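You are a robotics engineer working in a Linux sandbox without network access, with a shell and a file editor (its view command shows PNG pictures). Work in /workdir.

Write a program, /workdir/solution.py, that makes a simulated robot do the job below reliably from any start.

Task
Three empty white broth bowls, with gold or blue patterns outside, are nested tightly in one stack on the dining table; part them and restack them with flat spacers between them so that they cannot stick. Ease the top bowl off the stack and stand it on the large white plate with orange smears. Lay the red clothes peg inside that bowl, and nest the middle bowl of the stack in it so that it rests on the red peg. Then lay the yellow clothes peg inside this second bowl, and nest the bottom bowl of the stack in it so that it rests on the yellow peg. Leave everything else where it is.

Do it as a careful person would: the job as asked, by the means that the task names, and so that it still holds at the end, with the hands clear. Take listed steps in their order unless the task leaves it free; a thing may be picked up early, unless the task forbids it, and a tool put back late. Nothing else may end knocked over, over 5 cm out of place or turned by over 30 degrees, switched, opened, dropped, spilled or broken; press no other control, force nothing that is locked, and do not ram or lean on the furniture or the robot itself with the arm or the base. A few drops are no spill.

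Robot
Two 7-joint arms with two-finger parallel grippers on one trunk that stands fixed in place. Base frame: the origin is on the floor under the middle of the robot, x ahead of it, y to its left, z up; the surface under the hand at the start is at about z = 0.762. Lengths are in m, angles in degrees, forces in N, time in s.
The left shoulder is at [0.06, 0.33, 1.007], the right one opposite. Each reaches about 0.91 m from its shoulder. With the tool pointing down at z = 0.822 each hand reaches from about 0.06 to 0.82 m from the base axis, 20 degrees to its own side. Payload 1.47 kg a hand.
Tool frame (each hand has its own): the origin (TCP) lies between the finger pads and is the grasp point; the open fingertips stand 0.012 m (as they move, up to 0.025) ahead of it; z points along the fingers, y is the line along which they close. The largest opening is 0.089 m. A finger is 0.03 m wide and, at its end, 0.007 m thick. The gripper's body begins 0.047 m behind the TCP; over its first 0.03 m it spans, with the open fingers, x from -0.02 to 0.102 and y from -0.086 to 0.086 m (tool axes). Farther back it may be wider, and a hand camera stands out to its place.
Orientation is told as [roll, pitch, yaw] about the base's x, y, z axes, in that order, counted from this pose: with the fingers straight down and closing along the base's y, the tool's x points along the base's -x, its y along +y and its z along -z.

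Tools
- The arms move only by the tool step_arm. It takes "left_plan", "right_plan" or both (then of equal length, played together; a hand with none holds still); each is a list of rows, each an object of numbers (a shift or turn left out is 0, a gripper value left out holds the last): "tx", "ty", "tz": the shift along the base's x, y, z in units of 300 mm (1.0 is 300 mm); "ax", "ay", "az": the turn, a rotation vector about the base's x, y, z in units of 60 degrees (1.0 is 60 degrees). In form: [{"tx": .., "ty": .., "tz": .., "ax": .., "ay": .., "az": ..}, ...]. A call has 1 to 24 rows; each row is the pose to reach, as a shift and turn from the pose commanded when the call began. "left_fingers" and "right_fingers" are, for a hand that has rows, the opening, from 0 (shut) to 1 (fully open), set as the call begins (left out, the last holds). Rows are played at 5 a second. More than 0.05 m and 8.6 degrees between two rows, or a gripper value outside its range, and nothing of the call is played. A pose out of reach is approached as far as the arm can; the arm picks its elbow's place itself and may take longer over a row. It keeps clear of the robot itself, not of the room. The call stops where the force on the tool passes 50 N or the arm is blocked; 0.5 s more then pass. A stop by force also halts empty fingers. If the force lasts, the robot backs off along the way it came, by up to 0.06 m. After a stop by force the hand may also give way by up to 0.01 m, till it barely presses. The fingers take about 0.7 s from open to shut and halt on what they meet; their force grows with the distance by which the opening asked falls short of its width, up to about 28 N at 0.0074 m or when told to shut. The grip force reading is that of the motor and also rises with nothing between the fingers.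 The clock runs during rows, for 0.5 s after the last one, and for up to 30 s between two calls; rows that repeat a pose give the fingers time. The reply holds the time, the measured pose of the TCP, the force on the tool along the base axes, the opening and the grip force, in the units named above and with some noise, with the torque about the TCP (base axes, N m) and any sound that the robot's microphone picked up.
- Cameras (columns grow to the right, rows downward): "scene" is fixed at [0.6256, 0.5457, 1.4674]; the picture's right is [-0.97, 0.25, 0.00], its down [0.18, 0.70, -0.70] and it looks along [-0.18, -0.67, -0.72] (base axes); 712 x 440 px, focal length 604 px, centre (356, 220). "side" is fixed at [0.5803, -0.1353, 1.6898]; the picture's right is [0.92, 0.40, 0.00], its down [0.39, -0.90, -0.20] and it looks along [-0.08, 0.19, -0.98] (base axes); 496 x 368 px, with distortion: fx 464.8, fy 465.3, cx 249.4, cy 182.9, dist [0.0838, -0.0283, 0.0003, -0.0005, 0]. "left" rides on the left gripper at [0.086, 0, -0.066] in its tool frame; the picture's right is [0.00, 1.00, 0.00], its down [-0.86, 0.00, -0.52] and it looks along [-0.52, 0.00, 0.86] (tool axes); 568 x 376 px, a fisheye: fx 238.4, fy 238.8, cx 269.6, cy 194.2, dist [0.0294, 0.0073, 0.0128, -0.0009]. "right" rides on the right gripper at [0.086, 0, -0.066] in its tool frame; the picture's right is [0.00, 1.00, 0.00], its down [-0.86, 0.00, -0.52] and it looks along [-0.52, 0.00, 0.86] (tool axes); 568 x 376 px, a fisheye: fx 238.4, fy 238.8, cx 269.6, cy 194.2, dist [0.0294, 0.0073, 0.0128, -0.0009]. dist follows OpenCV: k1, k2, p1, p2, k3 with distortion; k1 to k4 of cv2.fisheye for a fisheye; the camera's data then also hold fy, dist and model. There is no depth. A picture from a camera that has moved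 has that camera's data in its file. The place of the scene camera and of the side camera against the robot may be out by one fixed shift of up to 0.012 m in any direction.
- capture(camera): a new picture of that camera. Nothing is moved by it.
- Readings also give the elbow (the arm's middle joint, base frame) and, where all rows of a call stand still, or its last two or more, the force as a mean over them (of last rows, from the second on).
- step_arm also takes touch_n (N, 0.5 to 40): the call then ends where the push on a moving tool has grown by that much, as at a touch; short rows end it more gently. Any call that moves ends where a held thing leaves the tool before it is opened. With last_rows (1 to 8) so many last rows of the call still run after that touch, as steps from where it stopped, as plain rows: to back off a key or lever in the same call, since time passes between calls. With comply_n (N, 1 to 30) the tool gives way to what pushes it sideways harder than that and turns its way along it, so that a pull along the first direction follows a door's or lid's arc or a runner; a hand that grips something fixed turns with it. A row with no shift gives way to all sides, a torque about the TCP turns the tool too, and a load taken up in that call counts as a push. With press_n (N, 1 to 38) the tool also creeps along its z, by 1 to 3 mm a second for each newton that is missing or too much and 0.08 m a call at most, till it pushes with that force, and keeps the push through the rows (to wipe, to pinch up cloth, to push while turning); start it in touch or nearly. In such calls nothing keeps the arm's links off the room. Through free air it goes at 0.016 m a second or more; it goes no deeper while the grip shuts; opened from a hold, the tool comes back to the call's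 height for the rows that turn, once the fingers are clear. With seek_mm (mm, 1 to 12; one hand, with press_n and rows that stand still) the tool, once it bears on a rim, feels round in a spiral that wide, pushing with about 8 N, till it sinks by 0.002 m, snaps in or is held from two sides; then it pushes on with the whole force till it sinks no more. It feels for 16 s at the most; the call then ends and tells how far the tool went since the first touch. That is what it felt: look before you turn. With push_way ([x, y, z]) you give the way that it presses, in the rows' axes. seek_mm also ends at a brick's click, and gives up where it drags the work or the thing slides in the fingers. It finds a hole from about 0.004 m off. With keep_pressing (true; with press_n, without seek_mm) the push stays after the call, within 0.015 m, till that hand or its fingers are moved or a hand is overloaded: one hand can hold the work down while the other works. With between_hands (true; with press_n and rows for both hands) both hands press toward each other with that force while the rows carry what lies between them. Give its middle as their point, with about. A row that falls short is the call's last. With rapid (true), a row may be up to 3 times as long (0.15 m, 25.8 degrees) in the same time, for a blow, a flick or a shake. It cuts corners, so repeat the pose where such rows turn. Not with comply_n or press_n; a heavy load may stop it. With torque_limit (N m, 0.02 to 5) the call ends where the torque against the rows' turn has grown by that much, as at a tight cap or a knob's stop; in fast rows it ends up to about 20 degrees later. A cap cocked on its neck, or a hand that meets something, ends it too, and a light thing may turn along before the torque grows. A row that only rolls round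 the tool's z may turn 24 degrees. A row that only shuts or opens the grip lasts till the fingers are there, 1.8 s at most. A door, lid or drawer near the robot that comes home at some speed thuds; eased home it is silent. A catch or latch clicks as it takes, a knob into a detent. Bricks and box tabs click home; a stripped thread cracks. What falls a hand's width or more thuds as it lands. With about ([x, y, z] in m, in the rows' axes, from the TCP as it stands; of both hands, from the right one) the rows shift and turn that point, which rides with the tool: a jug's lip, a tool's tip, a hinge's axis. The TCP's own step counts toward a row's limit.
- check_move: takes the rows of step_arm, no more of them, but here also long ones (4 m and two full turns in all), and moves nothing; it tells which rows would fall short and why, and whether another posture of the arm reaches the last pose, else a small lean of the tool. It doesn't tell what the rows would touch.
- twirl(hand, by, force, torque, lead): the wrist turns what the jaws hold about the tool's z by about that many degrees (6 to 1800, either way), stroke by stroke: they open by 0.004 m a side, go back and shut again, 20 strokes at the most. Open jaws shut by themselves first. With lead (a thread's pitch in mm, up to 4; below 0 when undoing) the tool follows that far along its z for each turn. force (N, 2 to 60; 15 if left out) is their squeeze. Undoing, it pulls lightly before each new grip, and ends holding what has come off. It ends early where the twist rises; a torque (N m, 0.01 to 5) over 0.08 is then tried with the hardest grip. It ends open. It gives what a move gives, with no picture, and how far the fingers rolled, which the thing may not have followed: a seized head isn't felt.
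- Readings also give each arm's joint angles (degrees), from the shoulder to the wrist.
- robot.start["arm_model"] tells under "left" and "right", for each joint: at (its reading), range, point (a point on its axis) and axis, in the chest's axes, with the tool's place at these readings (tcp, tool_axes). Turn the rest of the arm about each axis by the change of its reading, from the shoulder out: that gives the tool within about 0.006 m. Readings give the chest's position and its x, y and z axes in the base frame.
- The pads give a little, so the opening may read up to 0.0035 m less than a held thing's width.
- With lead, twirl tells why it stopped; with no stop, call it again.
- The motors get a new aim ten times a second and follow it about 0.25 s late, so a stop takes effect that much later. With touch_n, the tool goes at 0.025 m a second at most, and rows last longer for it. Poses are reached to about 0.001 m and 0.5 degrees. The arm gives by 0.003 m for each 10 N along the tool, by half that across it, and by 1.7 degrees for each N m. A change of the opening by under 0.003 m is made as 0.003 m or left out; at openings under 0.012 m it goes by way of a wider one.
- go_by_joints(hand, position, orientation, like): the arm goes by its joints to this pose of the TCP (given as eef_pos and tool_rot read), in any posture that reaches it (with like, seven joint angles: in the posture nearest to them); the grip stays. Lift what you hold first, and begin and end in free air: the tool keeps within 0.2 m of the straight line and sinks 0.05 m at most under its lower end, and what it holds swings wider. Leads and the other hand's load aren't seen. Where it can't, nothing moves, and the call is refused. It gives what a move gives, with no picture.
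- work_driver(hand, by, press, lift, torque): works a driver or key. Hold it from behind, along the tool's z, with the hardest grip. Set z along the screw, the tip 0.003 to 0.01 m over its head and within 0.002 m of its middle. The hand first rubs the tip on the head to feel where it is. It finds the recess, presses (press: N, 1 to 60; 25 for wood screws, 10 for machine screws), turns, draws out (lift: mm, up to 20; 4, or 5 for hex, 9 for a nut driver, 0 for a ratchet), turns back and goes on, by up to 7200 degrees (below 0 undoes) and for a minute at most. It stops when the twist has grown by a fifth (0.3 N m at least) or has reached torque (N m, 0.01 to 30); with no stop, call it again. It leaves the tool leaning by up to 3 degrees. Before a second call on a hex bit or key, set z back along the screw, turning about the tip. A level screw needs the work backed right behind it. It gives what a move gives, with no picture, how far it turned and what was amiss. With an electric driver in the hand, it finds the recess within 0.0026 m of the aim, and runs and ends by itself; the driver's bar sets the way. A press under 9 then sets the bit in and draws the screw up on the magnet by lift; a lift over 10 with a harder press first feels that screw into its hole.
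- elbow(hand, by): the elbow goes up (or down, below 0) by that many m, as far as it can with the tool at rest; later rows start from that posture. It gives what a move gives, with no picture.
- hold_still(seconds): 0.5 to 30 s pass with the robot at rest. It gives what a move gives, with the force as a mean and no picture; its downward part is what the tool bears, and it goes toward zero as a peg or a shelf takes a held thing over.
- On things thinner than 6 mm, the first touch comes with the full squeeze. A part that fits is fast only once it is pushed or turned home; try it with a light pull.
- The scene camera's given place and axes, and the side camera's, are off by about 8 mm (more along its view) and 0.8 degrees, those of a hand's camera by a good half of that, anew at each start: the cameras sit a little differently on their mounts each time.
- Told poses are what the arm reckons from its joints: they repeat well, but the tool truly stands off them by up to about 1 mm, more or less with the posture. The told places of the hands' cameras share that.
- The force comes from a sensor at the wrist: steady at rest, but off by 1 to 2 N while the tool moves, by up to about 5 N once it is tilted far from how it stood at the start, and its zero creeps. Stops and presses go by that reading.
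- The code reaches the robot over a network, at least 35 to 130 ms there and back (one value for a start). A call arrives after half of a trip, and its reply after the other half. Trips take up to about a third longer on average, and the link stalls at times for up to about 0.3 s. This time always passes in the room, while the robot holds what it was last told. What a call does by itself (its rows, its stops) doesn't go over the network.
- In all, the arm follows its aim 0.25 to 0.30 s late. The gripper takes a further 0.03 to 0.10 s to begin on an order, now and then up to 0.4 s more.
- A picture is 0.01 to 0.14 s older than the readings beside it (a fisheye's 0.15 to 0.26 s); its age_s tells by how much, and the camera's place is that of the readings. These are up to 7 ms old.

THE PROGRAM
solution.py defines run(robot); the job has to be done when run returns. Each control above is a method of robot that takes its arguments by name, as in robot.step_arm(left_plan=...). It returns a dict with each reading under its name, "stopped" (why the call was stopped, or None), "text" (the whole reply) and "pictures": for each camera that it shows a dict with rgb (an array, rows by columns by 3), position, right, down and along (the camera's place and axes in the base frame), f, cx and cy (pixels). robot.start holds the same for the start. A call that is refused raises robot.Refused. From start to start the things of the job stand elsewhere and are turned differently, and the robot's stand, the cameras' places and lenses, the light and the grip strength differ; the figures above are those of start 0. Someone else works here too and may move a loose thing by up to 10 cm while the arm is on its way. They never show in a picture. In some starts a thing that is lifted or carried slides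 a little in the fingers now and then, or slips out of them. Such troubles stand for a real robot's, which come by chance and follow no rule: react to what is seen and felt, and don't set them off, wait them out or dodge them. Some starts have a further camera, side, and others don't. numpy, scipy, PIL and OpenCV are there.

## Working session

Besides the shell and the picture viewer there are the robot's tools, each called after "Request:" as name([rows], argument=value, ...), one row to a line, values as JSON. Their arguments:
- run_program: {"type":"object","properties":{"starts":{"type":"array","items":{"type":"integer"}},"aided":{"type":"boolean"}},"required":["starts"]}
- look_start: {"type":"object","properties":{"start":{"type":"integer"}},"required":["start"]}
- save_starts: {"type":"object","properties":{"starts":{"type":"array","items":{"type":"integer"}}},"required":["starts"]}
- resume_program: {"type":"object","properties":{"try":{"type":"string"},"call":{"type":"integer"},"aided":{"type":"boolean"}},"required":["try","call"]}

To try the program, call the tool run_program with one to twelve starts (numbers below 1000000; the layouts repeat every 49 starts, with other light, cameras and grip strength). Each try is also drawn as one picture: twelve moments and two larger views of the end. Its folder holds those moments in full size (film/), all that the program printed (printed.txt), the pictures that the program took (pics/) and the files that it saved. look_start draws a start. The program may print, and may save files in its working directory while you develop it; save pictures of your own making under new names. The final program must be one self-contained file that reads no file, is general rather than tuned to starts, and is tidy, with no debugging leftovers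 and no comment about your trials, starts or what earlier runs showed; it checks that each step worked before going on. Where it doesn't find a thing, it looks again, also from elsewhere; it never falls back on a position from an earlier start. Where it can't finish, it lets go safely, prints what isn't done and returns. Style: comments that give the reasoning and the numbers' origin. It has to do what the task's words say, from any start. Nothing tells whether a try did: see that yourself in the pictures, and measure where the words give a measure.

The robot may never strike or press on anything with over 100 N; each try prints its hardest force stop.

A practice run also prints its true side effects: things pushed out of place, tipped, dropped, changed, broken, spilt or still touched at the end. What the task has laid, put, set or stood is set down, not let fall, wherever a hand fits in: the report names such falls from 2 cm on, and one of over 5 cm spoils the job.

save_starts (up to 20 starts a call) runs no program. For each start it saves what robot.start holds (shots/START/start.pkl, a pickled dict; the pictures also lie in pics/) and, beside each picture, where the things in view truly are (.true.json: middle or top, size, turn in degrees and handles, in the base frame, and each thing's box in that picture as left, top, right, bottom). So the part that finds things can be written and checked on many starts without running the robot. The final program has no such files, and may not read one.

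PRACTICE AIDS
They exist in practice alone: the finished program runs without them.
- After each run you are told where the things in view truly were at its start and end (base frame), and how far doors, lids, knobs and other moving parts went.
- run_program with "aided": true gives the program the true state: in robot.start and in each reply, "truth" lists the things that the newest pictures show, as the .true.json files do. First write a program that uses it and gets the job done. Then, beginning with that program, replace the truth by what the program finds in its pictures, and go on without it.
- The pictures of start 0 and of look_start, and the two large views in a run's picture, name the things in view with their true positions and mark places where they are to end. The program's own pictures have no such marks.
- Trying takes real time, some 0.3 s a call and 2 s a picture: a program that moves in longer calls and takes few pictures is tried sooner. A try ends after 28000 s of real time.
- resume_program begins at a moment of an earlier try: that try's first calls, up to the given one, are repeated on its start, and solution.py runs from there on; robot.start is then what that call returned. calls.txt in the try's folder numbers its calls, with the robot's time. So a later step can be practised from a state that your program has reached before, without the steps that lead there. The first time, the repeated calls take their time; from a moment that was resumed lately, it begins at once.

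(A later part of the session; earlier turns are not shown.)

```bash
cd /workdir && cat src/d_plan.py
```

```text
# ---------------------------------------------------------------- choosing grasps

ROOMY, TIGHT = 0.018, 0.003             # clearance that is ample, and the least that is accepted
HOVER = TABLE + 0.235                   # a TCP this high clears everything, also on go_by_joints' dip
OWN_SIDE = 0.27                         # an arm may cross the middle by this much; the other waits beyond
DRAG_GRID = 0.015
RIM_OPENING = BOWL_THICK + 0.019
SHALLOW = 0.0085                        # a pinch that stays over the next rim of the stack; the bowl can pry it open
DEEP = 0.028                            # a pinch across the bend in the wall, 0.023 under the rim, which holds firmly
RELEASE = PEG_W + 0.010                 # opening that frees a peg and stays off a bowl's wall
EASY = 7.0                              # a pinch that costs less is not worth improving on
REGRASP = 2.0                           # the cost of laying a peg aside to take it anew
RISES = (0.012, 0.025, 0.04, 0.06, 0.085)
LEANS = np.radians(np.arange(-16, 65, 4))
EASES = np.radians([0, 4, 8, 12])


@dataclass
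class Plan:
    """A pose at which a hand takes or leaves something, reached from straight above."""
    hand: str
    at: np.ndarray
    axes: np.ndarray
    width: float
    cost: float
    clearance: float
    joints: np.ndarray                  # the posture at the hovering height above it
    point: np.ndarray = None            # where the fingers meet a peg, or where its middle is laid
    hold: tuple = None


# How a peg lies in the fingers: the hand's heading and lean as it took it, and how far ahead
# of the peg's middle it is pinched.
Hold = namedtuple("Hold", "heading lean ahead")


def hovering(at):
    return np.maximum(at + 0.07 * UP, [-np.inf, -np.inf, HOVER])


def crowding(clearance):
    """The cost of a clearance: nothing when ample, 1 at 0.013, 9 at the least."""
    return np.where(clearance >= TIGHT, (np.maximum(ROOMY - clearance, 0) / 0.005) ** 2, np.inf)


class Planner:
    """Rates candidate poses of the hands in a scene. A cost of 1 stands for a mild drawback."""

    def __init__(self, arms, scene):
        self.arms, self.scene = arms, scene

    def rate(self, hand, at, axes, widths, floor=TABLE, slide=np.zeros(3), posture=None, budget=np.inf):
        """The cost of crowding and of reach for coming down to each pose, sliding on by `slide` and
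        going up again; also the clearance and the posture above. What exceeds the budget is dropped.
        With a load the arm comes straight from a given posture, since it can't unwind its wrist on the way."""
        arm, count = self.arms[hand], len(at)
        budget, widths = np.broadcast_to(budget, count), np.broadcast_to(widths, count)
        places = np.linspace(0, 1, 1 + int(np.ceil(np.linalg.norm(slide) / 0.015)))[:, None] * slide
        ends = places[[0, -1]] if len(places) > 1 else places
        reach = np.min([arm.spare_reach(at + end, axes) for end in ends], 0)
        cost = np.where(reach > 0.003, (np.maximum(0.02 - reach, 0) / 0.015) ** 2, np.inf)
        for pose in self.scene.tried:   # something that wasn't seen may be in the way there
            apart = np.hstack([(at - pose.at) / 0.05, turn_between(pose.axes, axes) / np.radians(45)])
            cost += 3 * np.exp(-np.sum(apart ** 2, 1))
        clear, postures = np.full(count, np.inf), np.zeros((count, 7))
        live = np.flatnonzero(cost < budget)
        for offset in [*places, *(end + rise * UP for rise in RISES for end in ends)]:
            for width in np.unique(widths[live]):
                part = live[widths[live] == width]
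                clear[part] = np.minimum(
                    clear[part], self.scene.hand_clearance(at[part] + offset, axes[part], width, floor))
            live = live[cost[live] + crowding(clear[live]) < budget[live]]
        total = np.full(count, np.inf)
        if len(live):
            at, axes = at[live], axes[live]
            joints, reached = (arm.solve(at, axes) if posture is None else
                               arm.follow(np.tile(posture, (len(at), 1)), at, axes, 60))
            spare, side = np.full(len(live), np.pi), np.sign(arm.shoulder[1])
            for place in [*(at + end for end in ends[::-1]), hovering(at)]:
                joints, there = arm.follow(joints, place, axes)
                centres, radii = arm.spheres(joints)
                reached &= there & (side * centres[..., 1] - radii > -OWN_SIDE).all(1)
                clear[live] = np.minimum(clear[live], self.scene.clearance(centres, radii))
                spare = np.minimum(spare, np.minimum(joints - arm.low, arm.high - joints).min(1))
            reached &= side * at[:, 1] - 0.08 > -OWN_SIDE
            strain = (np.maximum(np.radians(40) - spare, 0) / np.radians(25)) ** 2
            total[live] = np.where(reached, cost[live] + crowding(clear[live]) + strain, np.inf)
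            postures[live] = joints
        return total, clear, postures

    def cheapest(self, hand, at, axes, widths, cost, limit=np.inf, **way):
        """The index and the Plan of the candidate with the least cost under the limit, or None.
        Candidates are rated in the order of their own cost, till that alone rules out the rest."""
        best, widths, order = None, np.broadcast_to(widths, len(at)), np.argsort(cost, kind="stable")
        order = order[(cost[order] < limit) & (self.arms[hand].spare_reach(at[order], axes[order]) > 0)]
        for first in range(0, len(order), 120):
            batch = order[first:first + 120]
            if cost[batch[0]] >= limit:
                break
            extra, clear, joints = self.rate(hand, at[batch], axes[batch], widths[batch],
                                             budget=limit - cost[batch], **way)
            k = np.argmin(cost[batch] + extra)
            i = batch[k]
            if cost[i] + extra[k] < limit:
                limit = cost[i] + extra[k]
                best = i, Plan(hand, at[i], axes[i], widths[i], limit, clear[k], joints[k])
        return best

    def bowl_grasp(self, rim, seat, ribs):
        """Choose the hand, the rib and the depth of the first pinch, such that the bowl can also be set
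        on its seat; `ribs` holds a rib's heading here and there."""
        scene, nest = self.scene.around(rim), self.scene.nest_of(rim)
        around, flip = combinations(np.arange(0, 2 * np.pi, RIBS), (1, -1))
        angle, seat_angle = ribs[0] + around, ribs[1] + around
        apart = np.abs(wrapped(angle[:, None] - seat_angle))
        carry = np.where((flip[:, None] == flip) & (apart < 2.5 * RIBS), (apart / np.radians(60)) ** 2, np.inf)

        # Fingers on one rim are meant to come close to the rim that it nests in.
        direct, taking = Planner(self.arms, scene), Planner(self.arms, scene.without(nest))
        setting = Planner(self.arms, self.scene.without(self.scene.nest_of(seat)))
        seat_poses = rim_poses(seat, seat_angle, flip, DEEP, tipping(DEEP, self.scene.room_under(seat)))
        deep_poses = rim_poses(Ring(rim.centre), angle, flip, DEEP, tipping(DEEP, scene.room_under(rim)))
        best = None
        for hand in HANDS:
            onward = (setting.rate(hand, *seat_poses, RIM_OPENING)[0] + carry).min(1)
            onward += taking.rate(hand, *rim_poses(rim.lifted(), angle, flip, DEEP), BOWL_THICK)[0]
            # From its own side the hand leaves the other one a free view; a tilted rim is freest where it is high.
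            onward += 0.5 - 0.5 * np.sin(angle) * np.sign(self.arms[hand].shoulder[1])
            onward += 2 * gap(self.arms[hand].shoulder, rim.centre)
            onward -= 4 * rim.outward(angle)[:, 2] / np.sin(max(rim.tilt, ASKEW))
            regrip = taking.rate(hand, *deep_poses, RIM_OPENING)[0] if nest else 0
            for planner, depth, extra in ((direct, DEEP, 0), (taking, SHALLOW, 4 + regrip)):
                at, axes = rim_poses(rim, angle, flip, depth)
                cost, clear, joints = planner.rate(hand, at, axes, RIM_OPENING)
                cost += onward + extra
                i = cost.argmin()
                if cost[i] < (best.cost if best else np.inf):
                    best = Plan(hand, at[i], axes[i], RIM_OPENING, cost[i], clear[i], joints[i],
                                hold=(angle[i], flip[i], depth))
        return best

    def bowl_drop(self, hand, joints, pose, rim, seat, rib):
        """Choose the pose that sets the held bowl on its seat, however it now hangs in the fingers,
        with the rib that is held in line with the given one."""
        attitude = settling(rim, pose, self.scene.room_under(seat))
        out = attitude @ (pose.at - rim.centre)
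        turning = wrapped(rib - np.arctan2(out[1], out[0]), RIBS) + RIBS * np.arange(-2, 3)
        rotations = turn(np.outer(turning, UP)) @ attitude
        at, axes = seat.centre + rotations @ (pose.at - rim.centre), rotations @ pose.axes
        planner = Planner(self.arms, self.scene.without(self.scene.nest_of(seat)))
        found = planner.cheapest(hand, at, axes, RIM_OPENING, (turning / np.radians(60)) ** 2, posture=joints)
        return found and found[1]

    def route(self, hand, joints, start, end, width, load, step):
        """Poses that carry a load (spheres in tool axes) from above `start` to above `end`: as low as
        is clear, so that it can't fall far, and round the mug, where it would be lost. None if there is no way."""
        arm, options = self.arms[hand], []
        count = len(between(start, end, step)) + 2
        share = (1 - np.cos(np.linspace(0, np.pi, count + 1)))[:, None] / 2
        axes = turn(share * turn_between(start.axes, end.axes)) @ start.axes
        across = unit(np.cross(UP, end.at - start.at))
        heights = np.arange(max(start.at[2], end.at[2]), hovering(start.at)[2] + 0.03, 0.006)
        for height, bulge in zip(*combinations(heights, (0, -0.04, 0.04, -0.08, 0.08))):
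            at = start.at + share * (end.at - start.at) + np.sin(np.pi * share) * bulge * across
            at[:, 2] = height
            carried = at[:, None] + load[0] @ axes.transpose(0, 2, 1)
            clear = min(self.scene.hand_clearance(at, axes, width).min(), self.scene.clearance(carried, load[1]).min())
            if clear > 0.012 and arm.spare_reach(at, axes).min() > 0.003:
                path = carried.mean(1)
                risk = area_value(self.scene.bare, path) < 0.02
                if self.scene.mug:
                    risk |= gap(path, self.scene.mug.centre) < MUG_R + 0.025
                options.append((height + 0.3 * abs(bulge) + 0.4 * risk.mean(), at))
        for _, at in sorted(options, key=lambda option: option[0])[:8]:
            posture = joints[None]
            for pose in zip(at, axes):
                posture, there = arm.follow(posture, pose[0][None], pose[1][None])
                if not there[0] or self.scene.clearance(*arm.spheres(posture))[0] < 0.008:
                    break
            else:
                return [Pose(*pose) for pose in zip(at, axes)]
        return None


class PegPlanner(Planner):
    """Plans how a peg gets into the middle of a bowl, where its ends rest on the rising floor."""

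    def __init__(self, arms, scene, bowl):
        super().__init__(arms, scene)
        self.floor = bowl.centre[2] - BOWL_H + bowl_floor(PEG_L / 2)
        self.spot = np.r_[bowl.centre[:2], self.floor + PEG_H / 2]

        # The cost of getting there, by hand and lean: a far bowl is out of an upright hand's reach.
        lean, heading = combinations(LEANS, np.radians(np.arange(0, 360, 20)))
        poses, outside = pinch_poses(self.spot, heading, lean, self.floor), Planner(arms, scene.without(bowl))
        self.reach = {hand: outside.rate(hand, *poses, RELEASE, self.floor)[0].reshape(len(LEANS), -1).min(1)
                      for hand in HANDS}

    def hands_near(self, peg):
        return sorted(HANDS, key=lambda hand: gap(self.arms[hand].shoulder, peg.centre))

    def laying_cost(self, hand, lean, ahead):
        """What it costs to lay a peg that is held in each of these ways into the bowl."""
        reach = np.interp(lean[:, None] - np.outer(np.sign(lean), EASES), LEANS, np.minimum(self.reach[hand], 99))
        return np.min(reach + [fitting_costs(*hold) for hold in zip(lean, ahead)], 1)

    def grasp(self, peg, hand, limit=np.inf, rough=False):
        """Choose how to pinch a peg. A far peg needs a leaning hand, and one that lies across the
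        reach is taken askew: the flat pads turn it square as they shut."""
        every = 2 if rough else 1
        along, skew, lean, flip, slack = combinations(
            np.arange(-0.028, 0.029, 0.007)[::every], np.radians(np.arange(-45, 46, 7.5))[::every],
            LEANS[::every], (0, np.pi), (0.011, 0.006))
        floor = peg.centre[2] - PEG_H / 2
        points = peg.centre + along[:, None] * level(peg.heading)
        at, axes = pinch_poses(points, peg.heading + skew + flip, lean, floor)

        # The opening has to let the part of the pad that reaches down pass the peg on both sides.
        slope = np.maximum(np.abs(np.tan(lean)), 1e-6)
        pad = np.minimum(2 * FINGER_HALF / np.cos(lean), PEG_H * (slope + 1 / slope))
        widths = pad * np.abs(np.tan(skew)) + (PEG_W + 2 * slack) / np.cos(skew)
        widths = 0.004 * np.ceil(widths / 0.004 - 0.1)

        # A hold that won't go into a bowl costs a second pinch.
        ahead = along * np.cos(flip)
        cost = ((lean / np.radians(50)) ** 2 + (skew / np.radians(40)) ** 2 + (along / 0.024) ** 2
                + 0.8 * (slack < 0.01) + np.minimum(self.laying_cost(hand, lean, ahead), REGRASP))

        # Taken askew near its end, a peg would be squeezed out from between the pads; all the more
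        # since the fingertips move ahead as they shut.
        advance = (fingertip(PEG_W) - fingertip(widths)) * np.sin(lean)
        cost[(np.abs(ahead - advance) + 0.025 * np.abs(np.sin(skew)) > 0.03) | (widths > JAW_MAX)] = np.inf

        # Turning square and going up, the peg's ends must not catch on anything.
        if floor < TABLE + 0.002:
            for share, rise in ((0.5, 0), (1, 0), (1, 0.03), (1, 0.06), (1, 0.09)):
                for end in (-PEG_L / 2, PEG_L / 2):
                    ends = points + (end - along)[:, None] * level(peg.heading + share * skew) + rise * UP
                    cost[((skew != 0) | (rise > 0)) & (self.scene.distance(ends) < PEG_W / 2)] += 4

        found = self.cheapest(hand, at, axes, widths, cost, limit, floor=floor)
        if not found:
            return None
        i, plan = found
        plan.point, plan.hold = points[i], Hold(peg.heading + skew[i] + flip[i], lean[i], ahead[i])
        return plan

    def drag(self, peg, limit):
        """Find how to slide a peg under a fingertip to where it can be pinched: one finger needs
        far less room than two, and the hand may be rolled any way. The peg's way is searched on a
        grid. Gives the Plan for the first stretch that one pose of the hand can do, and its slide."""
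        along, heading, lean, spin, widths = combinations(
            (-0.027, -0.014, 0, 0.014, 0.027), np.radians(np.arange(-180, 180, 7.5)),
            np.radians(np.arange(4, 69, 4)), np.radians(np.arange(-120, 121, 20)), (0, 0.05, JAW_MAX))
        hand = self.hands_near(peg)[0]
        arm = self.arms[hand]
        axes = tool_axes(heading, lean) @ turn(np.outer(spin, UP))
        points = peg.centre + PEG_H / 2 * UP + along[:, None] * level(peg.heading)
        at = points - lowest_tip(axes, widths)
        own = 0.3 * (lean / np.radians(35)) ** 2 + 0.3 * (along / 0.027) ** 2 + 0.2 * (widths > 0)
        outward = level(heading) @ (peg.centre - arm.shoulder) > 0
        one_finger = (widths == 0) | (np.abs(axes[:, 2, 1]) * widths > 0.012)
        line = np.linspace(-0.5, 0.5, 7)[:, None] * PEG_L * level(peg.heading)
        room = min(self.scene.distance(peg.centre + line).min(), 0.014)
        edge = min(area_value(self.scene.bare, peg.centre + line).min(), 0.015)

        def slide_to(node):
            return DRAG_GRID * np.array([*node, 0])

        @lru_cache(maxsize=None)
        def holds(node):
            """The cost of each pose of the hand with the peg at that node."""
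            there, centre = at + slide_to(node), peg.centre + slide_to(node)
            cost = np.full(len(at), np.inf, np.float32)
            if node != (0, 0) and (self.scene.distance(centre + line).min() < room
                                   or area_value(self.scene.bare, centre + line).min() < edge):
                return cost
            live = np.flatnonzero(outward & one_finger)
            live = live[arm.spare_reach(there[live], axes[live]) > 0.004]
            for width in np.unique(widths[live]):
                part = live[widths[live] == width]
                for every in (23, 5, 1):
                    clear = self.scene.hand_clearance(there[part], axes[part], width, every=every)
                    total = own[part] + crowding(clear)
                    keep = np.argsort(total, kind="stable")[:min(np.isfinite(total).sum(), 400 * every)]
                    part, total = part[keep], total[keep]
                cost[part] = total
            return cost

        # Dijkstra's search; a step costs its length, more where the hand is crowded.
        best, queue, done = None, [(1.0, [(0, 0)])], set()
        while queue and queue[0][0] < limit and len(done) < 60:
            cost, path = heapq.heappop(queue)
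            node = path[-1]
            if node in done:
                continue
            done.add(node)
            for taker in self.hands_near(peg) if len(path) > 1 else ():
                grasp = self.grasp(Peg(peg.centre + slide_to(node), peg.heading), taker, limit - cost, rough=True)
                if grasp:
                    best, limit = path, cost + grasp.cost
            if best is path and limit - cost < EASY:
                break
            for step in zip(*combinations((-1, 0, 1), (-1, 0, 1))):
                after = (node[0] + step[0], node[1] + step[1])
                if after not in done and np.hypot(*after) * DRAG_GRID < 0.17:
                    hold = np.maximum(holds(node), holds(after)).min()
                    if np.isfinite(hold):
                        heapq.heappush(queue, (cost + np.hypot(*step) * (0.3 + 0.15 * hold), path + [after]))
        if best is None:
            return None

        choice = None
        for count in range(1, len(best)):
            slide = slide_to(best[count])
            cost = np.max([holds(node) for node in best[:count + 1]], 0)
            found = self.cheapest(hand, at, axes, widths, np.where(np.isfinite(cost), own, np.inf), slide=slide)
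            if found and (choice is None or found[1].cost < choice[0].cost + 1):
                choice = replace(found[1], point=points[found[0]]), slide
        return choice

    def lay(self, grasp, spots, cost, floor):
        """Choose how to lay the peg, once it is held by that grasp, with its middle on one of the spots."""
        spot, turning, ease = combinations(np.arange(len(spots)), np.radians(np.arange(-170, 171, 10)), EASES)
        heading = grasp.hold.heading + turning
        at, axes, own = laying_poses(spots[spot], heading, grasp.hold, ease)
        cost = cost(spots[spot], heading) + own + (turning / np.radians(120)) ** 2
        found = self.cheapest(grasp.hand, at, axes, RELEASE, cost, 2 * EASY, floor=floor, posture=grasp.joints)
        return found and replace(found[1], point=spots[spot[found[0]]])

    def lay_aside(self, grasp):
        """Lay the peg on bare table where a hand that reaches the bowl can take it again, more upright."""
        takers = [self.arms[hand] for hand in HANDS if self.reach[hand][LEANS < np.radians(30)].min() < EASY]
        spots = area_points(TABLE + PEG_H / 2)[::8, ::8].reshape(-1, 3)
        spots = spots[(self.scene.distance(spots) > PEG_L / 2 + 0.004)
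                      & (area_value(self.scene.bare, spots) > 0.025)]

        def regrasp(spot, heading):
            cost = np.full(len(spot), np.inf)
            for lean in np.radians([0, 12, 24]):
                at, axes = pinch_poses(spot, heading, lean + 0 * heading, TABLE)
                near = np.flatnonzero(np.max([arm.spare_reach(at, axes) for arm in takers], 0) > 0.02)
                clear = self.scene.hand_clearance(at[near], axes[near], PEG_W + 0.022, every=3)
                cost[near] = np.minimum(cost[near], crowding(clear) + lean)
            line = spot + np.linspace(-0.5, 0.5, 5)[:, None, None] * PEG_L * level(heading)
            room = np.min([self.scene.distance(line + rise * UP) for rise in (0, 0.05, 0.1)], (0, 1)) - PEG_W
            edge = area_value(self.scene.bare, line).min(0)
            return cost + crowding(room) + 4 * gap(spot, grasp.point) + (np.maximum(0.025 - edge, 0) / 0.012) ** 2

        return self.lay(grasp, spots, regrasp, TABLE) if takers and len(spots) else None

    def move(self, peg):
        """The cheapest pinch with its lay: in the bowl or, failing that, aside."""
        best, limit = (None, None), np.inf
        for hand in self.hands_near(peg):
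            grasp = self.grasp(peg, hand, limit)
            if not grasp:
                continue
            lay = self.lay(grasp, self.spot[None], lambda spot, heading: 0.0, self.floor)
            if not lay or lay.cost > EASY or fitting_costs(grasp.hold.lean, grasp.hold.ahead).min() > REGRASP:
                aside = self.lay_aside(grasp)
                lay = replace(aside, cost=aside.cost + REGRASP) if aside else lay
            if lay and grasp.cost + lay.cost < limit:
                best, limit = (grasp, lay), grasp.cost + lay.cost
        return best


def rim_poses(rim, angle, flip, depth, tilt=0.0):
    """Poses with the fingers astride a bowl's wall, which slopes in by 20 degrees, `depth` under the rim.
    With a tilt, the bowl is taken to be tipped by that much, the pinched side up."""
    out, slope = rim.outward(angle), np.radians(20) - tilt
    z = -np.cos(slope) * rim.axis - np.sin(slope) * out
    y = np.asarray(flip)[..., None] * (np.cos(slope) * out - np.sin(slope) * rim.axis)
    edge = rim.centre + BOWL_WALL[-1][0] * (np.cos(tilt) * out + np.sin(tilt) * rim.axis)
    return Pose(edge + (depth - fingertip(BOWL_THICK)) * z, np.stack([np.cross(y, z), y, z], -1))


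def tipping(depth, room):
    """The tilt at which fingertips that deep under a bowl's rim stay 0.004 over another rim, `room` lower."""
    return np.arcsin(np.clip((depth + 0.004 - room) / BOWL_R, 0, 0.4))


def settling(rim, pose, room):
    """The rotation that readies a held bowl for setting down: level, or tipped as little as the fingertips need."""
    levelling = swing(rim.axis, UP)
    tip = levelling @ (pose.at + fingertip(BOWL_THICK) * pose.axes[:, 2] - rim.centre)
    return turn(tipping(-tip[2] / np.cos(np.radians(20)), room) * unit(np.cross(tip, UP))) @ levelling


def lowest_tip(axes, width):
    """From the TCP to where the fingertips will touch: a corner, or the middle of a nearly level edge."""
    corners = [np.stack(np.broadcast_arrays(x * FINGER_HALF, y * (width / 2 + out), fingertip(width)), -1)
               for x, y, out in zip(*combinations((-1, 1), (-1, 1), (0, FINGER_THICK)))]
    corners = np.stack(corners, -2) @ np.swapaxes(axes, -1, -2)
    weights = np.exp((corners[..., 2].min(-1, keepdims=True) - corners[..., 2]) / 0.002)
    return np.sum(corners * weights[..., None], -2) / weights.sum(-1)[..., None]


def pinch_poses(points, heading, lean, floor):
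    """Poses at which the pads pinch a peg at `points`, with their lowest corner on the floor.
    Of a leaning pad only a triangle reaches down beside the peg; its centroid is what holds."""
    axes = tool_axes(heading, lean)
    tip = fingertip(PEG_W)
    inset = np.minimum(FINGER_HALF, PEG_H / 3 / np.maximum(np.abs(np.sin(lean)), 1e-6))
    centroid = np.stack([-np.sign(lean) * (FINGER_HALF - inset), 0 * lean, tip - PEG_H / 3 + 0 * lean], -1)
    at = points - np.einsum("nij,nj->ni", axes, centroid)
    at[:, 2] = floor + tip * np.cos(lean) + FINGER_HALF * np.abs(np.sin(lean))
    return at, axes


def laying_poses(spots, heading, hold, ease):
    """Poses that lay a held peg with its middle on the spots, and their cost. The hand stands
    more upright by `ease` than when it took the peg; one end then touches first."""
    (at,), (axes,) = pinch_poses(hold.ahead * level([0.0]), 0.0, np.array([hold.lean]), -PEG_H / 2)
    middle, axes = -at @ axes, tool_axes(heading, hold.lean - np.sign(hold.lean) * ease)
    return spots + np.outer(PEG_L / 2 * np.sin(ease), UP) - axes @ middle, axes, (ease / np.radians(8)) ** 2


@lru_cache(maxsize=None)
def fitting_costs(lean, ahead):
    """For each of the EASES, the cost of fitting the hand into a bowl with a peg that it holds like this."""
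    scene, floor = Scene(bowls=(Ring((TABLE + BOWL_H) * UP),)), TABLE + bowl_floor(PEG_L / 2)
    at, axes, cost = laying_poses((floor + PEG_H / 2) * UP, 0 * EASES, Hold(0.0, lean, ahead), EASES)
    clear = np.min([scene.hand_clearance(at + rise * UP, axes, RELEASE, floor) for rise in (0, *RISES)], 0)
    return cost + crowding(clear)
```

```bash
cd /workdir && cat src/e_drive.py && cat src/b_geom.py && cat dev/dbg.py dev/drop.py dev/bl.sh dev/build.py
```

```text
# ---------------------------------------------------------------- moving

class Driver:
    """The robot's controls in metres and rotation matrices, with its latest readings."""

    def __init__(self, robot):
        self.robot, self.now = robot, robot.start
        self.arms = {hand: Arm(robot.start, hand) for hand in HANDS}

    def pose(self, hand):
        rotation = Rotation.from_euler("xyz", self.now[hand + "_tool_rot"], degrees=True)
        return Pose(np.array(self.now[hand + "_eef_pos"], float), rotation.as_matrix() @ DOWNWARD)

    def joints(self, hand):
        return np.radians(self.now[hand + "_joint angles"])

    def width(self, hand):
        return self.now[hand + "_width"]

    def force(self, hand):
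        return np.array(self.now[hand + "_wrist_force"], float)

    def rows(self, hand, poses):
        start = self.pose(hand)
        return [dict(zip(("tx", "ty", "tz", "ax", "ay", "az"), map(float, np.r_[
            (at - start.at) / 0.3, turn_between(start.axes, axes) / np.radians(60)]))) for at, axes in poses]

    def play(self, hand, poses, **options):
        """Go through the poses, 24 to a call. Gives the reason if the arm was stopped."""
        poses = [part for pair in zip([self.pose(hand), *poses], poses) for part in between(*pair, 0.04)]
        for first in range(0, len(poses), 24):
            self.now = self.robot.step_arm(**{hand + "_plan": self.rows(hand, poses[first:first + 24])}, **options)
            if self.now["stopped"]:
                break
        return self.now["stopped"]

    def glide(self, hand, at, axes=None, step=0.03, **options):
        """Go straight to a pose in rows of at most `step`."""
        start = self.pose(hand)
        return self.play(hand, between(start, Pose(at, start.axes if axes is None else axes), step), **options)

    def shift(self, hand, by, step=0.03, **options):
        return self.glide(hand, self.pose(hand).at + by, step=step, **options)

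    def jaws(self, hand, width):
        """Set the opening; four still rows give the fingers the time that they need."""
        self.play(hand, [self.pose(hand)] * 4, **{hand + "_fingers": float(np.clip(width / JAW_MAX, 0, 1))})

    def rest(self, seconds=0.5):
        self.now = self.robot.hold_still(seconds=seconds)

    def jump(self, hand, at, axes, joints=None):
        """Go by the joints to a pose in free air, in the posture that was planned for it."""
        if joints is None:
            joints = self.arms[hand].solve(at[None], axes[None])[0][0]
        angles = Rotation.from_matrix(axes @ DOWNWARD).as_euler("xyz", degrees=True)
        try:
            self.now = self.robot.go_by_joints(hand=hand, position=at.tolist(), orientation=angles.tolist(),
                                               like=np.degrees(joints).tolist())
        except self.robot.Refused:
            self.glide(hand, at, axes)
        self.expect(hand, at, 0.02)

    def expect(self, hand, at, within=0.004):
        if self.now["stopped"] or np.linalg.norm(self.pose(hand).at - at) > within:
            raise Trouble(f"the {hand} hand didn't get where it was sent ({self.now['stopped'] or 'out of reach'})")

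    def creep(self, hand, at, axes=None):
        """Go slowly to a pose near things, ready to stop at a touch. The force reading is off by
        up to 2 N on the move, so a touch is told from 4 N on."""
        self.glide(hand, at, axes, step=0.02, touch_n=4)
        self.expect(hand, at)

    def touch_down(self, hand, height, force):
        """Go down in short rows till the touch that is due at that height; gives how much higher it came."""
        at = self.pose(hand).at
        touched = self.glide(hand, np.r_[at[:2], height - 0.009], step=0.002, touch_n=force)
        return self.pose(hand).at[2] - height if touched else -np.inf

    def rise(self, hand):
        self.glide(hand, hovering(self.pose(hand).at), step=0.02)

    def spheres(self):
        """Spheres that cover both arms and hands as they stand."""
        parts = []
        for hand in HANDS:
            (at, axes), (centres, radii, _) = self.pose(hand), hand_spheres(round(self.width(hand), 3))
            arm_centres, arm_radii = self.arms[hand].spheres(self.joints(hand)[None])
            parts += [(at + centres @ axes.T, radii), (arm_centres[0], arm_radii)]
        return [np.concatenate(part) for part in zip(*parts)]


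# Viewpoints: the TCP's place, and the lean and roll of the hand in degrees. A hand waits at its
# own side, from where it overlooks the other's work; the tours see all that the hands can reach.
WAITING = {"left": (0.50, 0.37, 1.08, 33, 25), "right": (0.50, -0.37, 1.08, 33, -25)}
TOURS = ({"left": ((0.53, 0.13, 1.03, 14, 0), (0.73, 0.22, 1.03, 25, 0), WAITING["left"]),
          "right": ((0.52, -0.12, 1.03, 14, 0), (0.73, -0.01, 1.03, 25, 0), WAITING["right"])},
         {"left": ((0.36, 0.14, 1.06, 14, 0), (0.62, 0.03, 1.10, 25, 0), (0.72, 0.33, 1.05, 28, 0)),
          "right": ((0.36, -0.14, 1.06, 14, 0), (0.68, -0.22, 1.06, 25, 0))})


class Eyes:
    """The two hand cameras."""

    def __init__(self, driver):
        self.driver, self.errors = driver, {}

    def shoot(self, hand):
        self.driver.rest()              # a picture is up to 0.26 s old, so stand still for longer than that
        picture = self.driver.robot.capture(camera=hand)["pictures"][hand]
        axes = Rotation.from_matrix(np.transpose([picture[name] for name in ("right", "down", "along")])).as_matrix()
        return picture["rgb"], Camera(picture, np.array(picture["position"], float), axes), self.driver.spheres()

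    def view(self, hand, shot=None):
        rgb, camera, spheres = shot or self.shoot(hand)
        return View(rgb, camera.corrected(self.errors[hand]), spheres)

    def go(self, hand, viewpoint):
        at, axes = np.array(viewpoint[:3]), tool_axes(0.0, *np.radians(viewpoint[3:]))
        if np.linalg.norm(self.driver.pose(hand).at - at) > 0.005:
            self.driver.jump(hand, at, axes)

    def withdraw(self, hand):
        """Take an empty hand straight up out of the work, open it and send it to wait."""
        if self.driver.pose(hand).at[2] < HOVER - 0.005:
            self.driver.rise(hand)
        if self.driver.width(hand) < JAW_MAX - 0.003:
            self.driver.jaws(hand, JAW_MAX)
        self.go(hand, WAITING[hand])

    def tour(self, viewpoints):
        """Views from the viewpoints. A hand's first tour also shows how its camera sits."""
        for hand in HANDS:
            self.withdraw(hand)
        views = []
        for hand in HANDS:
            shots = []
            for viewpoint in viewpoints[hand]:
                self.go(hand, viewpoint)
                shots.append(self.shoot(hand))
            if hand not in self.errors:
                (at, axes), camera = self.driver.pose(hand), shots[-1][1]
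                self.errors[hand] = mount_error(Camera(camera.lens, (camera.at - at) @ axes, axes.T @ camera.axes),
                                                [shot[0] for shot in shots], self.driver.width(hand))
            views += [self.view(hand, shot) for shot in shots]
            self.withdraw(hand)
        return views


# ---------------------------------------------------------------- the arms and what they may hit

class Arm:
    """Kinematics of one arm from the robot's own model, for many postures at once."""

    def __init__(self, start, hand):
        model = start["arm_model"][hand]
        chest = np.array(start["chest axes"], float).T
        origin = np.array(start["chest position"], float)
        self.zero = np.radians(model["at"])
        self.low, self.high = np.radians(model["range"]).T
        self.points = np.array(model["point"]) @ chest.T + origin
        self.axes = unit(np.array(model["axis"]) @ chest.T)
        self.tcp = chest @ np.array(model["tcp"]) + origin
        self.tool = Rotation.from_matrix(chest @ np.array(model["tool_axes"]).T).as_matrix()
        self.shoulder = self.points[1]

    def forward(self, joints):
        """The TCP, the tool axes, and a point on each joint's axis with its direction."""
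        rotation, shift = np.eye(3)[None], np.zeros((len(joints), 3))
        points, axes = [], []
        for j in range(7):
            points.append(rotation @ self.points[j] + shift)
            axes.append(np.broadcast_to(rotation @ self.axes[j], shift.shape))
            rotation = rotation @ turn(np.outer(joints[:, j] - self.zero[j], self.axes[j]))
            shift = points[-1] - rotation @ self.points[j]
        return rotation @ self.tcp + shift, rotation @ self.tool, np.stack(points, 1), np.stack(axes, 1)

    def follow(self, joints, at, axes, rounds=40):
        """Damped least squares from `joints` toward the poses; gives the joints and whether they arrive."""
        margin = np.radians(6)          # the robot picks the elbow itself, so leave it room
        for _ in range(rounds):
            tcp, tool, points, directions = self.forward(joints)
            error = np.hstack([at - tcp, 0.3 * turn_between(tool, axes)])
            size = np.linalg.norm(error, axis=1)
            if size.max() < 3e-4:
                break
            error *= np.minimum(1, 0.1 / np.maximum(size, 1e-9))[:, None]
            moves = np.concatenate([np.cross(directions, tcp[:, None] - points), 0.3 * directions], 2)
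            damping = (1e-4 + 0.05 * np.minimum(size, 0.1))[:, None, None] * np.eye(6)
            step = moves @ np.linalg.solve(moves.transpose(0, 2, 1) @ moves + damping, error[..., None])
            joints = np.clip(joints + step[..., 0], self.low + margin, self.high - margin)
        return joints, size < 1e-3

    def solve(self, at, axes):
        """Postures with the elbow up: point the arm at the wrist, then roll the hand into place."""
        wrist = at - 0.25 * axes[:, :, 2] - self.shoulder
        joints = np.tile(np.radians([0.0, 30, 0, 90, 0, 60, 0]), (len(at), 1))
        joints[:, 0] = np.arctan2(wrist[:, 1], wrist[:, 0]) * self.axes[0, 2]
        tool = self.forward(joints)[1]
        tilted = turn(np.cross(tool[:, :, 2], axes[:, :, 2])) @ tool
        _, _, _, directions = self.forward(joints)
        joints[:, 6] = np.sum(turn_between(tilted, axes) * directions[:, 6], 1)
        return self.follow(joints, at, axes, 60)

    def spare_reach(self, at, axes):
        """How much farther the wrist could go. It lies 0.247 behind the TCP and 0.076 off the
        tool's axis, and at most 0.649 from the shoulder."""
        offset = at - 0.247 * axes[..., 2] - self.shoulder
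        along = np.sum(offset * axes[..., 2], -1)
        across = np.sqrt(np.maximum(np.sum(offset ** 2, -1) - along ** 2, 0))
        return 0.649 - np.hypot(along, across - 0.076)

    def spheres(self, joints):
        """Spheres that cover the forearm and the wrist."""
        _, tool, points, axes = self.forward(joints)
        wrist, housing = points[:, 4], points[:, 6] - 0.097 * tool[:, :, 2]
        fore = axes[:, 4] * np.sign(np.sum(axes[:, 4] * (points[:, 3] - wrist), 1))[:, None]
        centres = [wrist + d * fore for d in np.arange(0, 0.35, 0.04)]
        centres += [wrist + d * fore + side * axes[:, 5] for d in (0, 0.04, 0.08) for side in (-0.035, 0.035)]
        centres += [(wrist + housing) / 2, (wrist + housing) / 2 + 0.025 * tool[:, :, 2], housing, points[:, 3]]
        return np.stack(centres, 1), np.full(len(centres), 0.046)


def fingertip(width):
    """How far the fingertips stand ahead of the TCP: the linkage pushes them out as they shut."""
    return np.interp(width, JAW_MAX * np.array([0, 0.15, 0.3, 0.5, 0.75, 1]),
                     [0.0241, 0.025, 0.0246, 0.0235, 0.0192, 0.012])


@lru_cache(maxsize=None)
def hand_spheres(width):
    """Spheres that cover the hand at that opening, in tool axes: centres, radii, is part of a finger."""
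    def block(x, y, z, radius, finger=False):
        lines = [np.linspace(a + radius, b - radius, int(np.ceil((b - a - 2 * radius) / (1.3 * radius))) + 1)
                 if b - a > 2 * radius else np.array([(a + b) / 2]) for a, b in (x, y, z)]
        return [(*c, 1.15 * radius, finger) for c in zip(*combinations(*lines))]

    inner, tip, knuckle = width / 2, fingertip(width), 0.055 + 0.35 * width
    side = block((-FINGER_HALF, FINGER_HALF), (inner, inner + FINGER_THICK), (tip - 0.024, tip), 0.00375, True)
    side += block((-FINGER_HALF, FINGER_HALF), (inner, inner + 0.015), (tip - 0.060, tip - 0.020), 0.0075, True)
    for share in np.linspace(0, 1, 6):  # the link from the finger's root out to the knuckle
        side.append((0, (1 - share) * (inner + 0.018) + share * (knuckle - 0.010),
                     (1 - share) * (tip - 0.047) - share * 0.052, 0.011, False))
    side += block((-0.009, 0.009), (knuckle - 0.018, knuckle), (-0.087, -0.045), 0.009)
    parts = side + [(x, -y, *rest) for x, y, *rest in side]
    for back in np.arange(0.061, 0.145, 0.013):     # the body widens toward the flange
        half = np.interp(back, [0.047, 0.15], [0.023, 0.0375])
        parts += block((-half, half), (-0.05, 0.05), (-back, -back), 0.0135)
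    parts += block((-0.056, -0.030), (-0.018, 0.018), (-0.123, -0.085), 0.012)  # box opposite the camera
    parts += block((0.070, 0.110), (-0.016, 0.016), (-0.105, -0.050), 0.016)    # camera
    parts += block((0.030, 0.080), (0, 0), (-0.135, -0.090), 0.012)             # its bracket
    parts += [(0, 0, -back, 0.040, False) for back in np.arange(0.165, 0.24, 0.018)]
    parts.append((0, 0.042, -0.17, 0.014, False))                               # cable plug
    parts = np.array(parts, float)
    return parts[:, :3], parts[:, 3], parts[:, 4] > 0


@lru_cache(maxsize=None)
def bowl_distances():
    """Distance from a bowl's wall by radius and by height above its foot less 0.05, in 1 mm cells."""
    wall = np.ones((200, 200), np.uint8)
    line = np.rint((np.array(BOWL_WALL)[:, ::-1] + [0.05, 0]) * 1000).astype(np.int32)
    cv2.polylines(wall, [line], False, 0)
    return distance_transform_edt(wall) / 1000 - BOWL_THICK / 2


def bowl_floor(radius):
    """Height of a bowl's inner face above its foot."""
    r, h = np.array(BOWL_WALL).T
    return np.interp(radius + 0.003, r, h) + BOWL_THICK / 2


def plate_floor(radius):
    """Height of the plate's face above the table: flat in the middle, rising from 0.065 out."""
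    return np.interp(radius, [0.065, PLATE_R], [PLATE_FLOOR, PLATE_H])


def bowl_spheres(rim):
    """Spheres along the underside of a bowl."""
    out = rim.outward(np.linspace(0, 2 * np.pi, 30, endpoint=False))
    centres = np.vstack([rim.centre + r * out + (h - BOWL_H) * rim.axis for r, h in BOWL_WALL[1:]])
    return centres, np.full(len(centres), BOWL_THICK / 2)


@dataclass
class Scene:
    """What stands on the table."""
    plate: Ring = None
    mug: Ring = None
    handle: float = 0.0                 # heading of the mug's handle
    low: np.ndarray = None              # map of the horizontal distance from the other, low things
    bare: np.ndarray = None             # map of how far the bare table top goes on to all sides
    bowls: tuple = ()
    tried: tuple = ()                   # poses of the hand that have come to nothing

    def without(self, *rims):
        return replace(self, bowls=tuple(bowl for bowl in self.bowls if all(bowl is not rim for rim in rims)))

    def nest_of(self, rim):
        """The rim of the bowl that this one is nested in, or None."""
        return next((bowl for bowl in self.bowls if gap(bowl.centre, rim.centre) < 0.02), None)

    def room_under(self, rim):
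        nest = self.nest_of(rim)
        return rim.centre[2] - nest.centre[2] if nest else np.inf

    def around(self, rim):
        """What a hand that takes this rim has to avoid; a bowl that it has landed on may have tipped over unseen."""
        rolled = tuple(bowl.rolled(rim) for bowl in self.bowls if 0.02 < gap(bowl.centre, rim.centre) < OVERLAP)
        return replace(self, bowls=self.bowls + rolled)

    def with_peg(self, peg):
        distance = line_gap(area_points(TABLE), peg.centre, peg.heading, -PEG_L / 2, PEG_L / 2) - PEG_W / 2
        return replace(self, low=np.minimum(self.low, distance))

    def distance(self, points):
        """Distance of the points from all but the table top; beyond FAR it is not worked out."""
        shape, points = points.shape[:-1], points.reshape(-1, 3)
        least = np.full(len(points), FAR)
        x, y, z = np.ascontiguousarray(points.T)

        def near(ring, radius):
            i = np.flatnonzero(z < ring.centre[2] + radius * np.sin(ring.tilt) + FAR)
            i = i[(x[i] - ring.centre[0]) ** 2 + (y[i] - ring.centre[1]) ** 2 < (radius + FAR) ** 2]
            return i, x[i] - ring.centre[0], y[i] - ring.centre[1]

        def solid(i, across, top):
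            above = z[i] - top
            inside = np.minimum(np.maximum(across, above), 0)
            least[i] = np.minimum(least[i], np.hypot(np.maximum(across, 0), np.maximum(above, 0)) + inside)

        if self.low is not None:
            i = np.flatnonzero(z < TABLE + LOW_H + FAR)
            solid(i, area_value(self.low, points[i]), TABLE + LOW_H)
        if self.plate is not None:
            i, dx, dy = near(self.plate, PLATE_R)
            solid(i, np.hypot(dx, dy) - PLATE_R, TABLE + plate_floor(np.hypot(dx, dy)))
        if self.mug is not None:        # its handle is 0.012 thick and ends 0.008 under the rim
            i, dx, dy = near(self.mug, MUG_HANDLE)
            solid(i, np.hypot(dx, dy) - np.interp(z[i], [TABLE, TABLE + MUG_H], [MUG_FOOT, MUG_R]), TABLE + MUG_H)
            cos, sin, _ = level(self.handle)
            along = np.clip(dx * cos + dy * sin, 0, MUG_HANDLE - 0.006)
            solid(i, np.hypot(dx - along * cos, dy - along * sin) - 0.006, TABLE + MUG_H - 0.008)
        for rim in self.bowls:
            i, dx, dy = near(rim, BOWL_R + BOWL_H * np.sin(rim.tilt))
            dz = z[i] - rim.centre[2]
            height = dx * rim.axis[0] + dy * rim.axis[1] + dz * rim.axis[2]
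            radius = np.sqrt(np.maximum(dx ** 2 + dy ** 2 + dz ** 2 - height ** 2, 0))
            cells = np.rint(1000 * np.array([radius, height + BOWL_H + 0.05])).astype(int)
            least[i] = np.minimum(least[i], bowl_distances()[tuple(np.clip(cells, 0, 199))])
        return least.reshape(shape)

    def clearance(self, centres, radii):
        """Least distance of a set of spheres from everything, the table top included."""
        return (np.minimum(self.distance(centres), centres[..., 2] - TABLE) - radii).min(-1)

    def hand_clearance(self, at, axes, width, floor=TABLE, every=1):
        """Clearance of the hand at each pose. The fingertips may touch the floor that they work on.
        Taking only every so many spheres gives a quick upper bound."""
        centres, radii, finger = (part[::every] for part in hand_spheres(round(float(width), 3)))
        points = at[:, None] + centres @ axes.transpose(0, 2, 1)
        if floor > TABLE + 0.002:
            points[:, finger, 2] = np.maximum(points[:, finger, 2], floor + 0.025)
        over_table = np.where(finger, np.inf, points[..., 2] - TABLE)
        return (np.minimum(self.distance(points), over_table) - radii).min(1)

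    def bowl_at(self, points):
        """n + 1 for the points over the lower half of the inside of bowl number n, else 0."""
        labels = np.zeros(np.shape(points)[:-1], int)
        for n, rim in enumerate(self.bowls):
            labels[gap(points, rim.raised(-BOWL_H).centre) < BOWL_R - 0.018] = n + 1
        return labels

    def support(self, points):
        """Height of the surface on which something lying at each place would rest."""
        heights, labels = np.full(np.shape(points)[:-1], TABLE), self.bowl_at(points)
        if self.plate is not None:
            radius = gap(points, self.plate.centre)
            heights = np.where(radius < PLATE_R, TABLE + plate_floor(radius), heights)
        for n, rim in enumerate(self.bowls):
            foot = rim.raised(-BOWL_H).centre
            heights = np.where(labels == n + 1, foot[2] + bowl_floor(np.maximum(gap(points, foot), PEG_L / 2)), heights)
        return heights
import pickle,time,traceback
def LOG(*x):
    with open('log.txt','a') as f: f.write(' '.join(map(str,x))+'\n')
def mm(v): return '['+','.join(f'{1000*x:.0f}' for x in v)+']'
def mm1(v): return '['+','.join(f'{1000*x:.1f}' for x in v)+']'
G={'shots':[],'tag':''}
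def things(name): return [t for t in G['d'].now.get('truth',[]) if t['name']==name]
def brief():
    s=' '.join(f"B{mm(t['centre'])}t{t['tilt']}y{t['yaw']:.0f}" for t in things('broth bowl'))
    s+=' '+' '.join(f"P{mm(t['centre'])}h{(t['yaw']+90)%180:.0f}t{t['tilt']}" for t in things('clothes peg'))
    return s+' '+' '.join(f"L{mm(t['centre'])}" for t in things('plate'))+' '+' '.join(f"M{mm(t['centre'])}" for t in things('mug'))
def ringerr(r,name='broth bowl',h=0.0365):
    T=things(name)
    if not T: return mm(r.centre)+f't{np.degrees(r.tilt):.1f}'
    t=min(T,key=lambda t:np.linalg.norm(np.array(t['centre'])+h*r.axis-r.centre))
    return 'e'+mm1(r.centre-np.array(t['centre'])-h*r.axis)+f"t{np.degrees(r.tilt):.1f}/{t['tilt']}"
def wrap(owner,name,after=None,before=None):
    f=owner[name] if isinstance(owner,dict) else getattr(owner,name)
    def g(*a,**k):
        if before: before(*a,**k)
        t=time.process_time(); r=f(*a,**k); G['dt']=time.process_time()-t
        if after: after(r,*a,**k)
        return r
    if isinstance(owner,dict): owner[name]=g
    else: setattr(owner,name,g)
def T(): return f"{G['d'].now['t']:4.0f}"
def pl(p): return 'none' if not p else f'{p.hand[0]} c{p.cost:.1f} cl{1000*p.clearance:.0f} lean{np.degrees(np.arccos(-p.axes[2,2])):.0f} w{1000*p.width:.0f} at{mm(p.at)}'
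wrap(Driver,'__init__',lambda r,s,robot:G.update(d=s))
wrap(Eyes,'shoot',lambda r,s,h:G['shots'].append(dict(hand=h,tag=G['tag'],pic={k:v for k,v in r[1].lens.items() if k!='rgb'},now={k:v for k,v in s.driver.now.items() if k!='pictures'})))
wrap(Eyes,'tour',lambda r,s,v:G.update(tag='',errors=s.errors),lambda s,v:G.update(tag='tour'))
def _scene(sc,views,*a):
    LOG(T(),f"SCENE #{len(G['shots'])-len(views)}+{len(views)}",*[ringerr(b) for b in sc.bowls],'plate',sc.plate and ringerr(sc.plate,'plate',0.0095),'mug',sc.mug and mm(sc.mug.centre[:2]),f'{np.degrees(sc.handle):.0f}','|',brief())
wrap(globals(),'find_scene',_scene)
def _peg(p,views,scene,colour):
    TT=things('clothes peg')
    if p and TT:
        t=min(TT,key=lambda t:np.linalg.norm(p.centre-t['centre'])); s='e'+mm1(p.centre-t['centre'])+f" {(np.degrees(p.heading)-t['yaw'])%180-90:.0f}"
    else: s=p and mm(p.centre)
    LOG('      ',colour,s,p and [round(float(x),2) for x in sorted(filter(None,(peg_shows(v,scene,colour,p) for v in views)),reverse=True)[:3]])
wrap(globals(),'find_peg',_peg)
def _fit(r,views,kind,*a,**k):
    if len(views)<=2: LOG(T(),f"  fit #{len(G['shots'])-1}",ringerr(r[0]) if kind in (BOWL,TIPPED) else ringerr(r[0],'plate',0.0095),f's{r[1]:.2f} v{r[2]:.2f}')
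wrap(globals(),'fit_ring',_fit)
wrap(Job,'move_bowl',None,lambda s,sc,rim,under:LOG(T(),'MOVE BOWL step',s.step))
wrap(Job,'move_peg',None,lambda s,*a:LOG(T(),'MOVE PEG step',s.step))
wrap(Job,'take_bowl',lambda r,s,sc,p,*a:LOG(T(),'  taken w',s.driver.width(p.hand),'F',s.driver.force(p.hand),'rib',np.round(np.degrees(r))),lambda s,sc,p,*a:LOG('       plan',pl(p),np.round(np.degrees(p.hold[0])),int(p.hold[1]),p.hold[2]))
wrap(Driver,'jaws',lambda r,s,h,w:w==0 and LOG(T(),'  shut',s.width(h),np.round(s.force(h)-G['f0'],1),brief()),lambda s,h,w:G.update(f0=s.force(h)))
def _over(r,view,colour,end,along):
    TT=things('clothes peg'); t=TT and min(TT,key=lambda t:np.linalg.norm(end-t['centre']))
    LOG('       overhang',round(1000*r,1),'true',t and round(1000*float((t['centre']-end)@along+PEG_L/2),1))
wrap(globals(),'peg_overhang',_over)
wrap(Job,'take_peg',lambda r,s,p:LOG(T(),'  taken w',s.driver.width(p.hand),brief()),lambda s,p:LOG('       pinch',pl(p),f'h{np.degrees(p.hold.heading)%360:.0f} l{np.degrees(p.hold.lean):.0f} a{1000*p.hold.ahead:.0f}'))
wrap(Job,'slide_peg',lambda r,s,*a:LOG(T(),'  slid',brief()),lambda s,p,sl:LOG('       slide',pl(p),mm(sl)))
wrap(Job,'carry',lambda r,s,h,*a:LOG(T(),'  carried z',s.driver.pose(h).at[2],'w',s.driver.width(h),brief()),lambda s,h,sc,p,*a:LOG('       to',pl(p)))
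wrap(Driver,'touch_down',lambda r,s,h,*a:LOG(T(),f'  touch {1000*r:.1f} F',s.force(h),'w',s.width(h),brief() if a[1]>2.5 else ''))
def _play(r,s,h,*a,**k):
    snd=[l[:110] for l in s.now['text'].split('\n') if l.strip() and not any(k in l for k in ('t: ','left_','right_','chest','joints allow','stopped in'))]
    if snd or (r and k.get('touch_n',9)>3.5): LOG(T(),'  !',h,mm(s.pose(h).at),s.force(h),(r or '')[:100],snd,brief())
wrap(Driver,'play',_play)
wrap(Driver,'jump',_play)
_init=Trouble.__init__
def _tr(s,msg): LOG(T(),'TROUBLE',msg,'|',brief()); _init(s,msg)
Trouble.__init__=_tr
_run=run
def run(robot):
    t=time.time()
    try: _run(robot)
    except Exception: LOG(traceback.format_exc()); raise
    finally:
        LOG(T(),'END',f'{time.time()-t:.0f}s real',brief())
        pickle.dump(dict(views=G['shots'],errors=G.get('errors'),start={k:v for k,v in robot.start.items() if k!='pictures'}),open('shots.pkl','wb'))
# practice harness: open the fingers once per bowl somewhere along its way, to try the recovery
_carry=Job.carry; _dropped=set(); _rng=None
def carry(self,hand,scene,plan,load,step):
    global _rng
    d=self.driver
    if _rng is None: _rng=np.random.default_rng(int(d.robot.start['pictures']['left']['rgb'].astype(int).sum()))
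    if step<0.02 and self.step not in _dropped and plan:
        _dropped.add(self.step)
        route=Planner(d.arms,scene).route(hand,d.joints(hand),d.pose(hand),Pose(plan.at,plan.axes),d.width(hand),load,step)
        share=_rng.uniform(0.08,0.95); k=int(len(route)*np.arccos(1-2*share)/np.pi)
        d.play(hand,between(d.pose(hand),route[0],step)); d.play(hand,route[1:k+1])
        d.play(hand,route[k+1:k+4] or [route[-1]],**{hand+'_fingers':0.012/JAW_MAX}); d.rest(1.5); d.jaws(hand,0)
        LOG(T(),f'DROPPED share {share:.2f}',brief())
        raise Trouble('dropped on purpose')
    return _carry(self,hand,scene,plan,load,step)
Job.carry=carry
#!/bin/bash
# bowl-related lines of a log
sed 's/ P\[.*//; s/ L\[.*//; s/stopped in //; s/; the commanded[^]]*\]//; s/plate e[^ ]* mug [^ ]* [0-9]*//' $1/log.txt | awk '/MOVE PEG/{p=1} /SCENE|MOVE BOWL|END/{p=0} !p || /TROUBLE/' | grep -v -E "^ +(red|yellow)" | cut -c1-${2:-170}
import sys,glob
parts=sorted(glob.glob('/workdir/src/[a-z]_*.py'))
s=''.join(open(p).read() for p in parts)
for t in sys.argv[1:]: s+='\n\n'+open(f'/workdir/dev/{t}.py').read()
open('/workdir/solution.py','w').write(s)
compile(s,'solution.py','exec'); print(len(s.splitlines()),'lines')
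```

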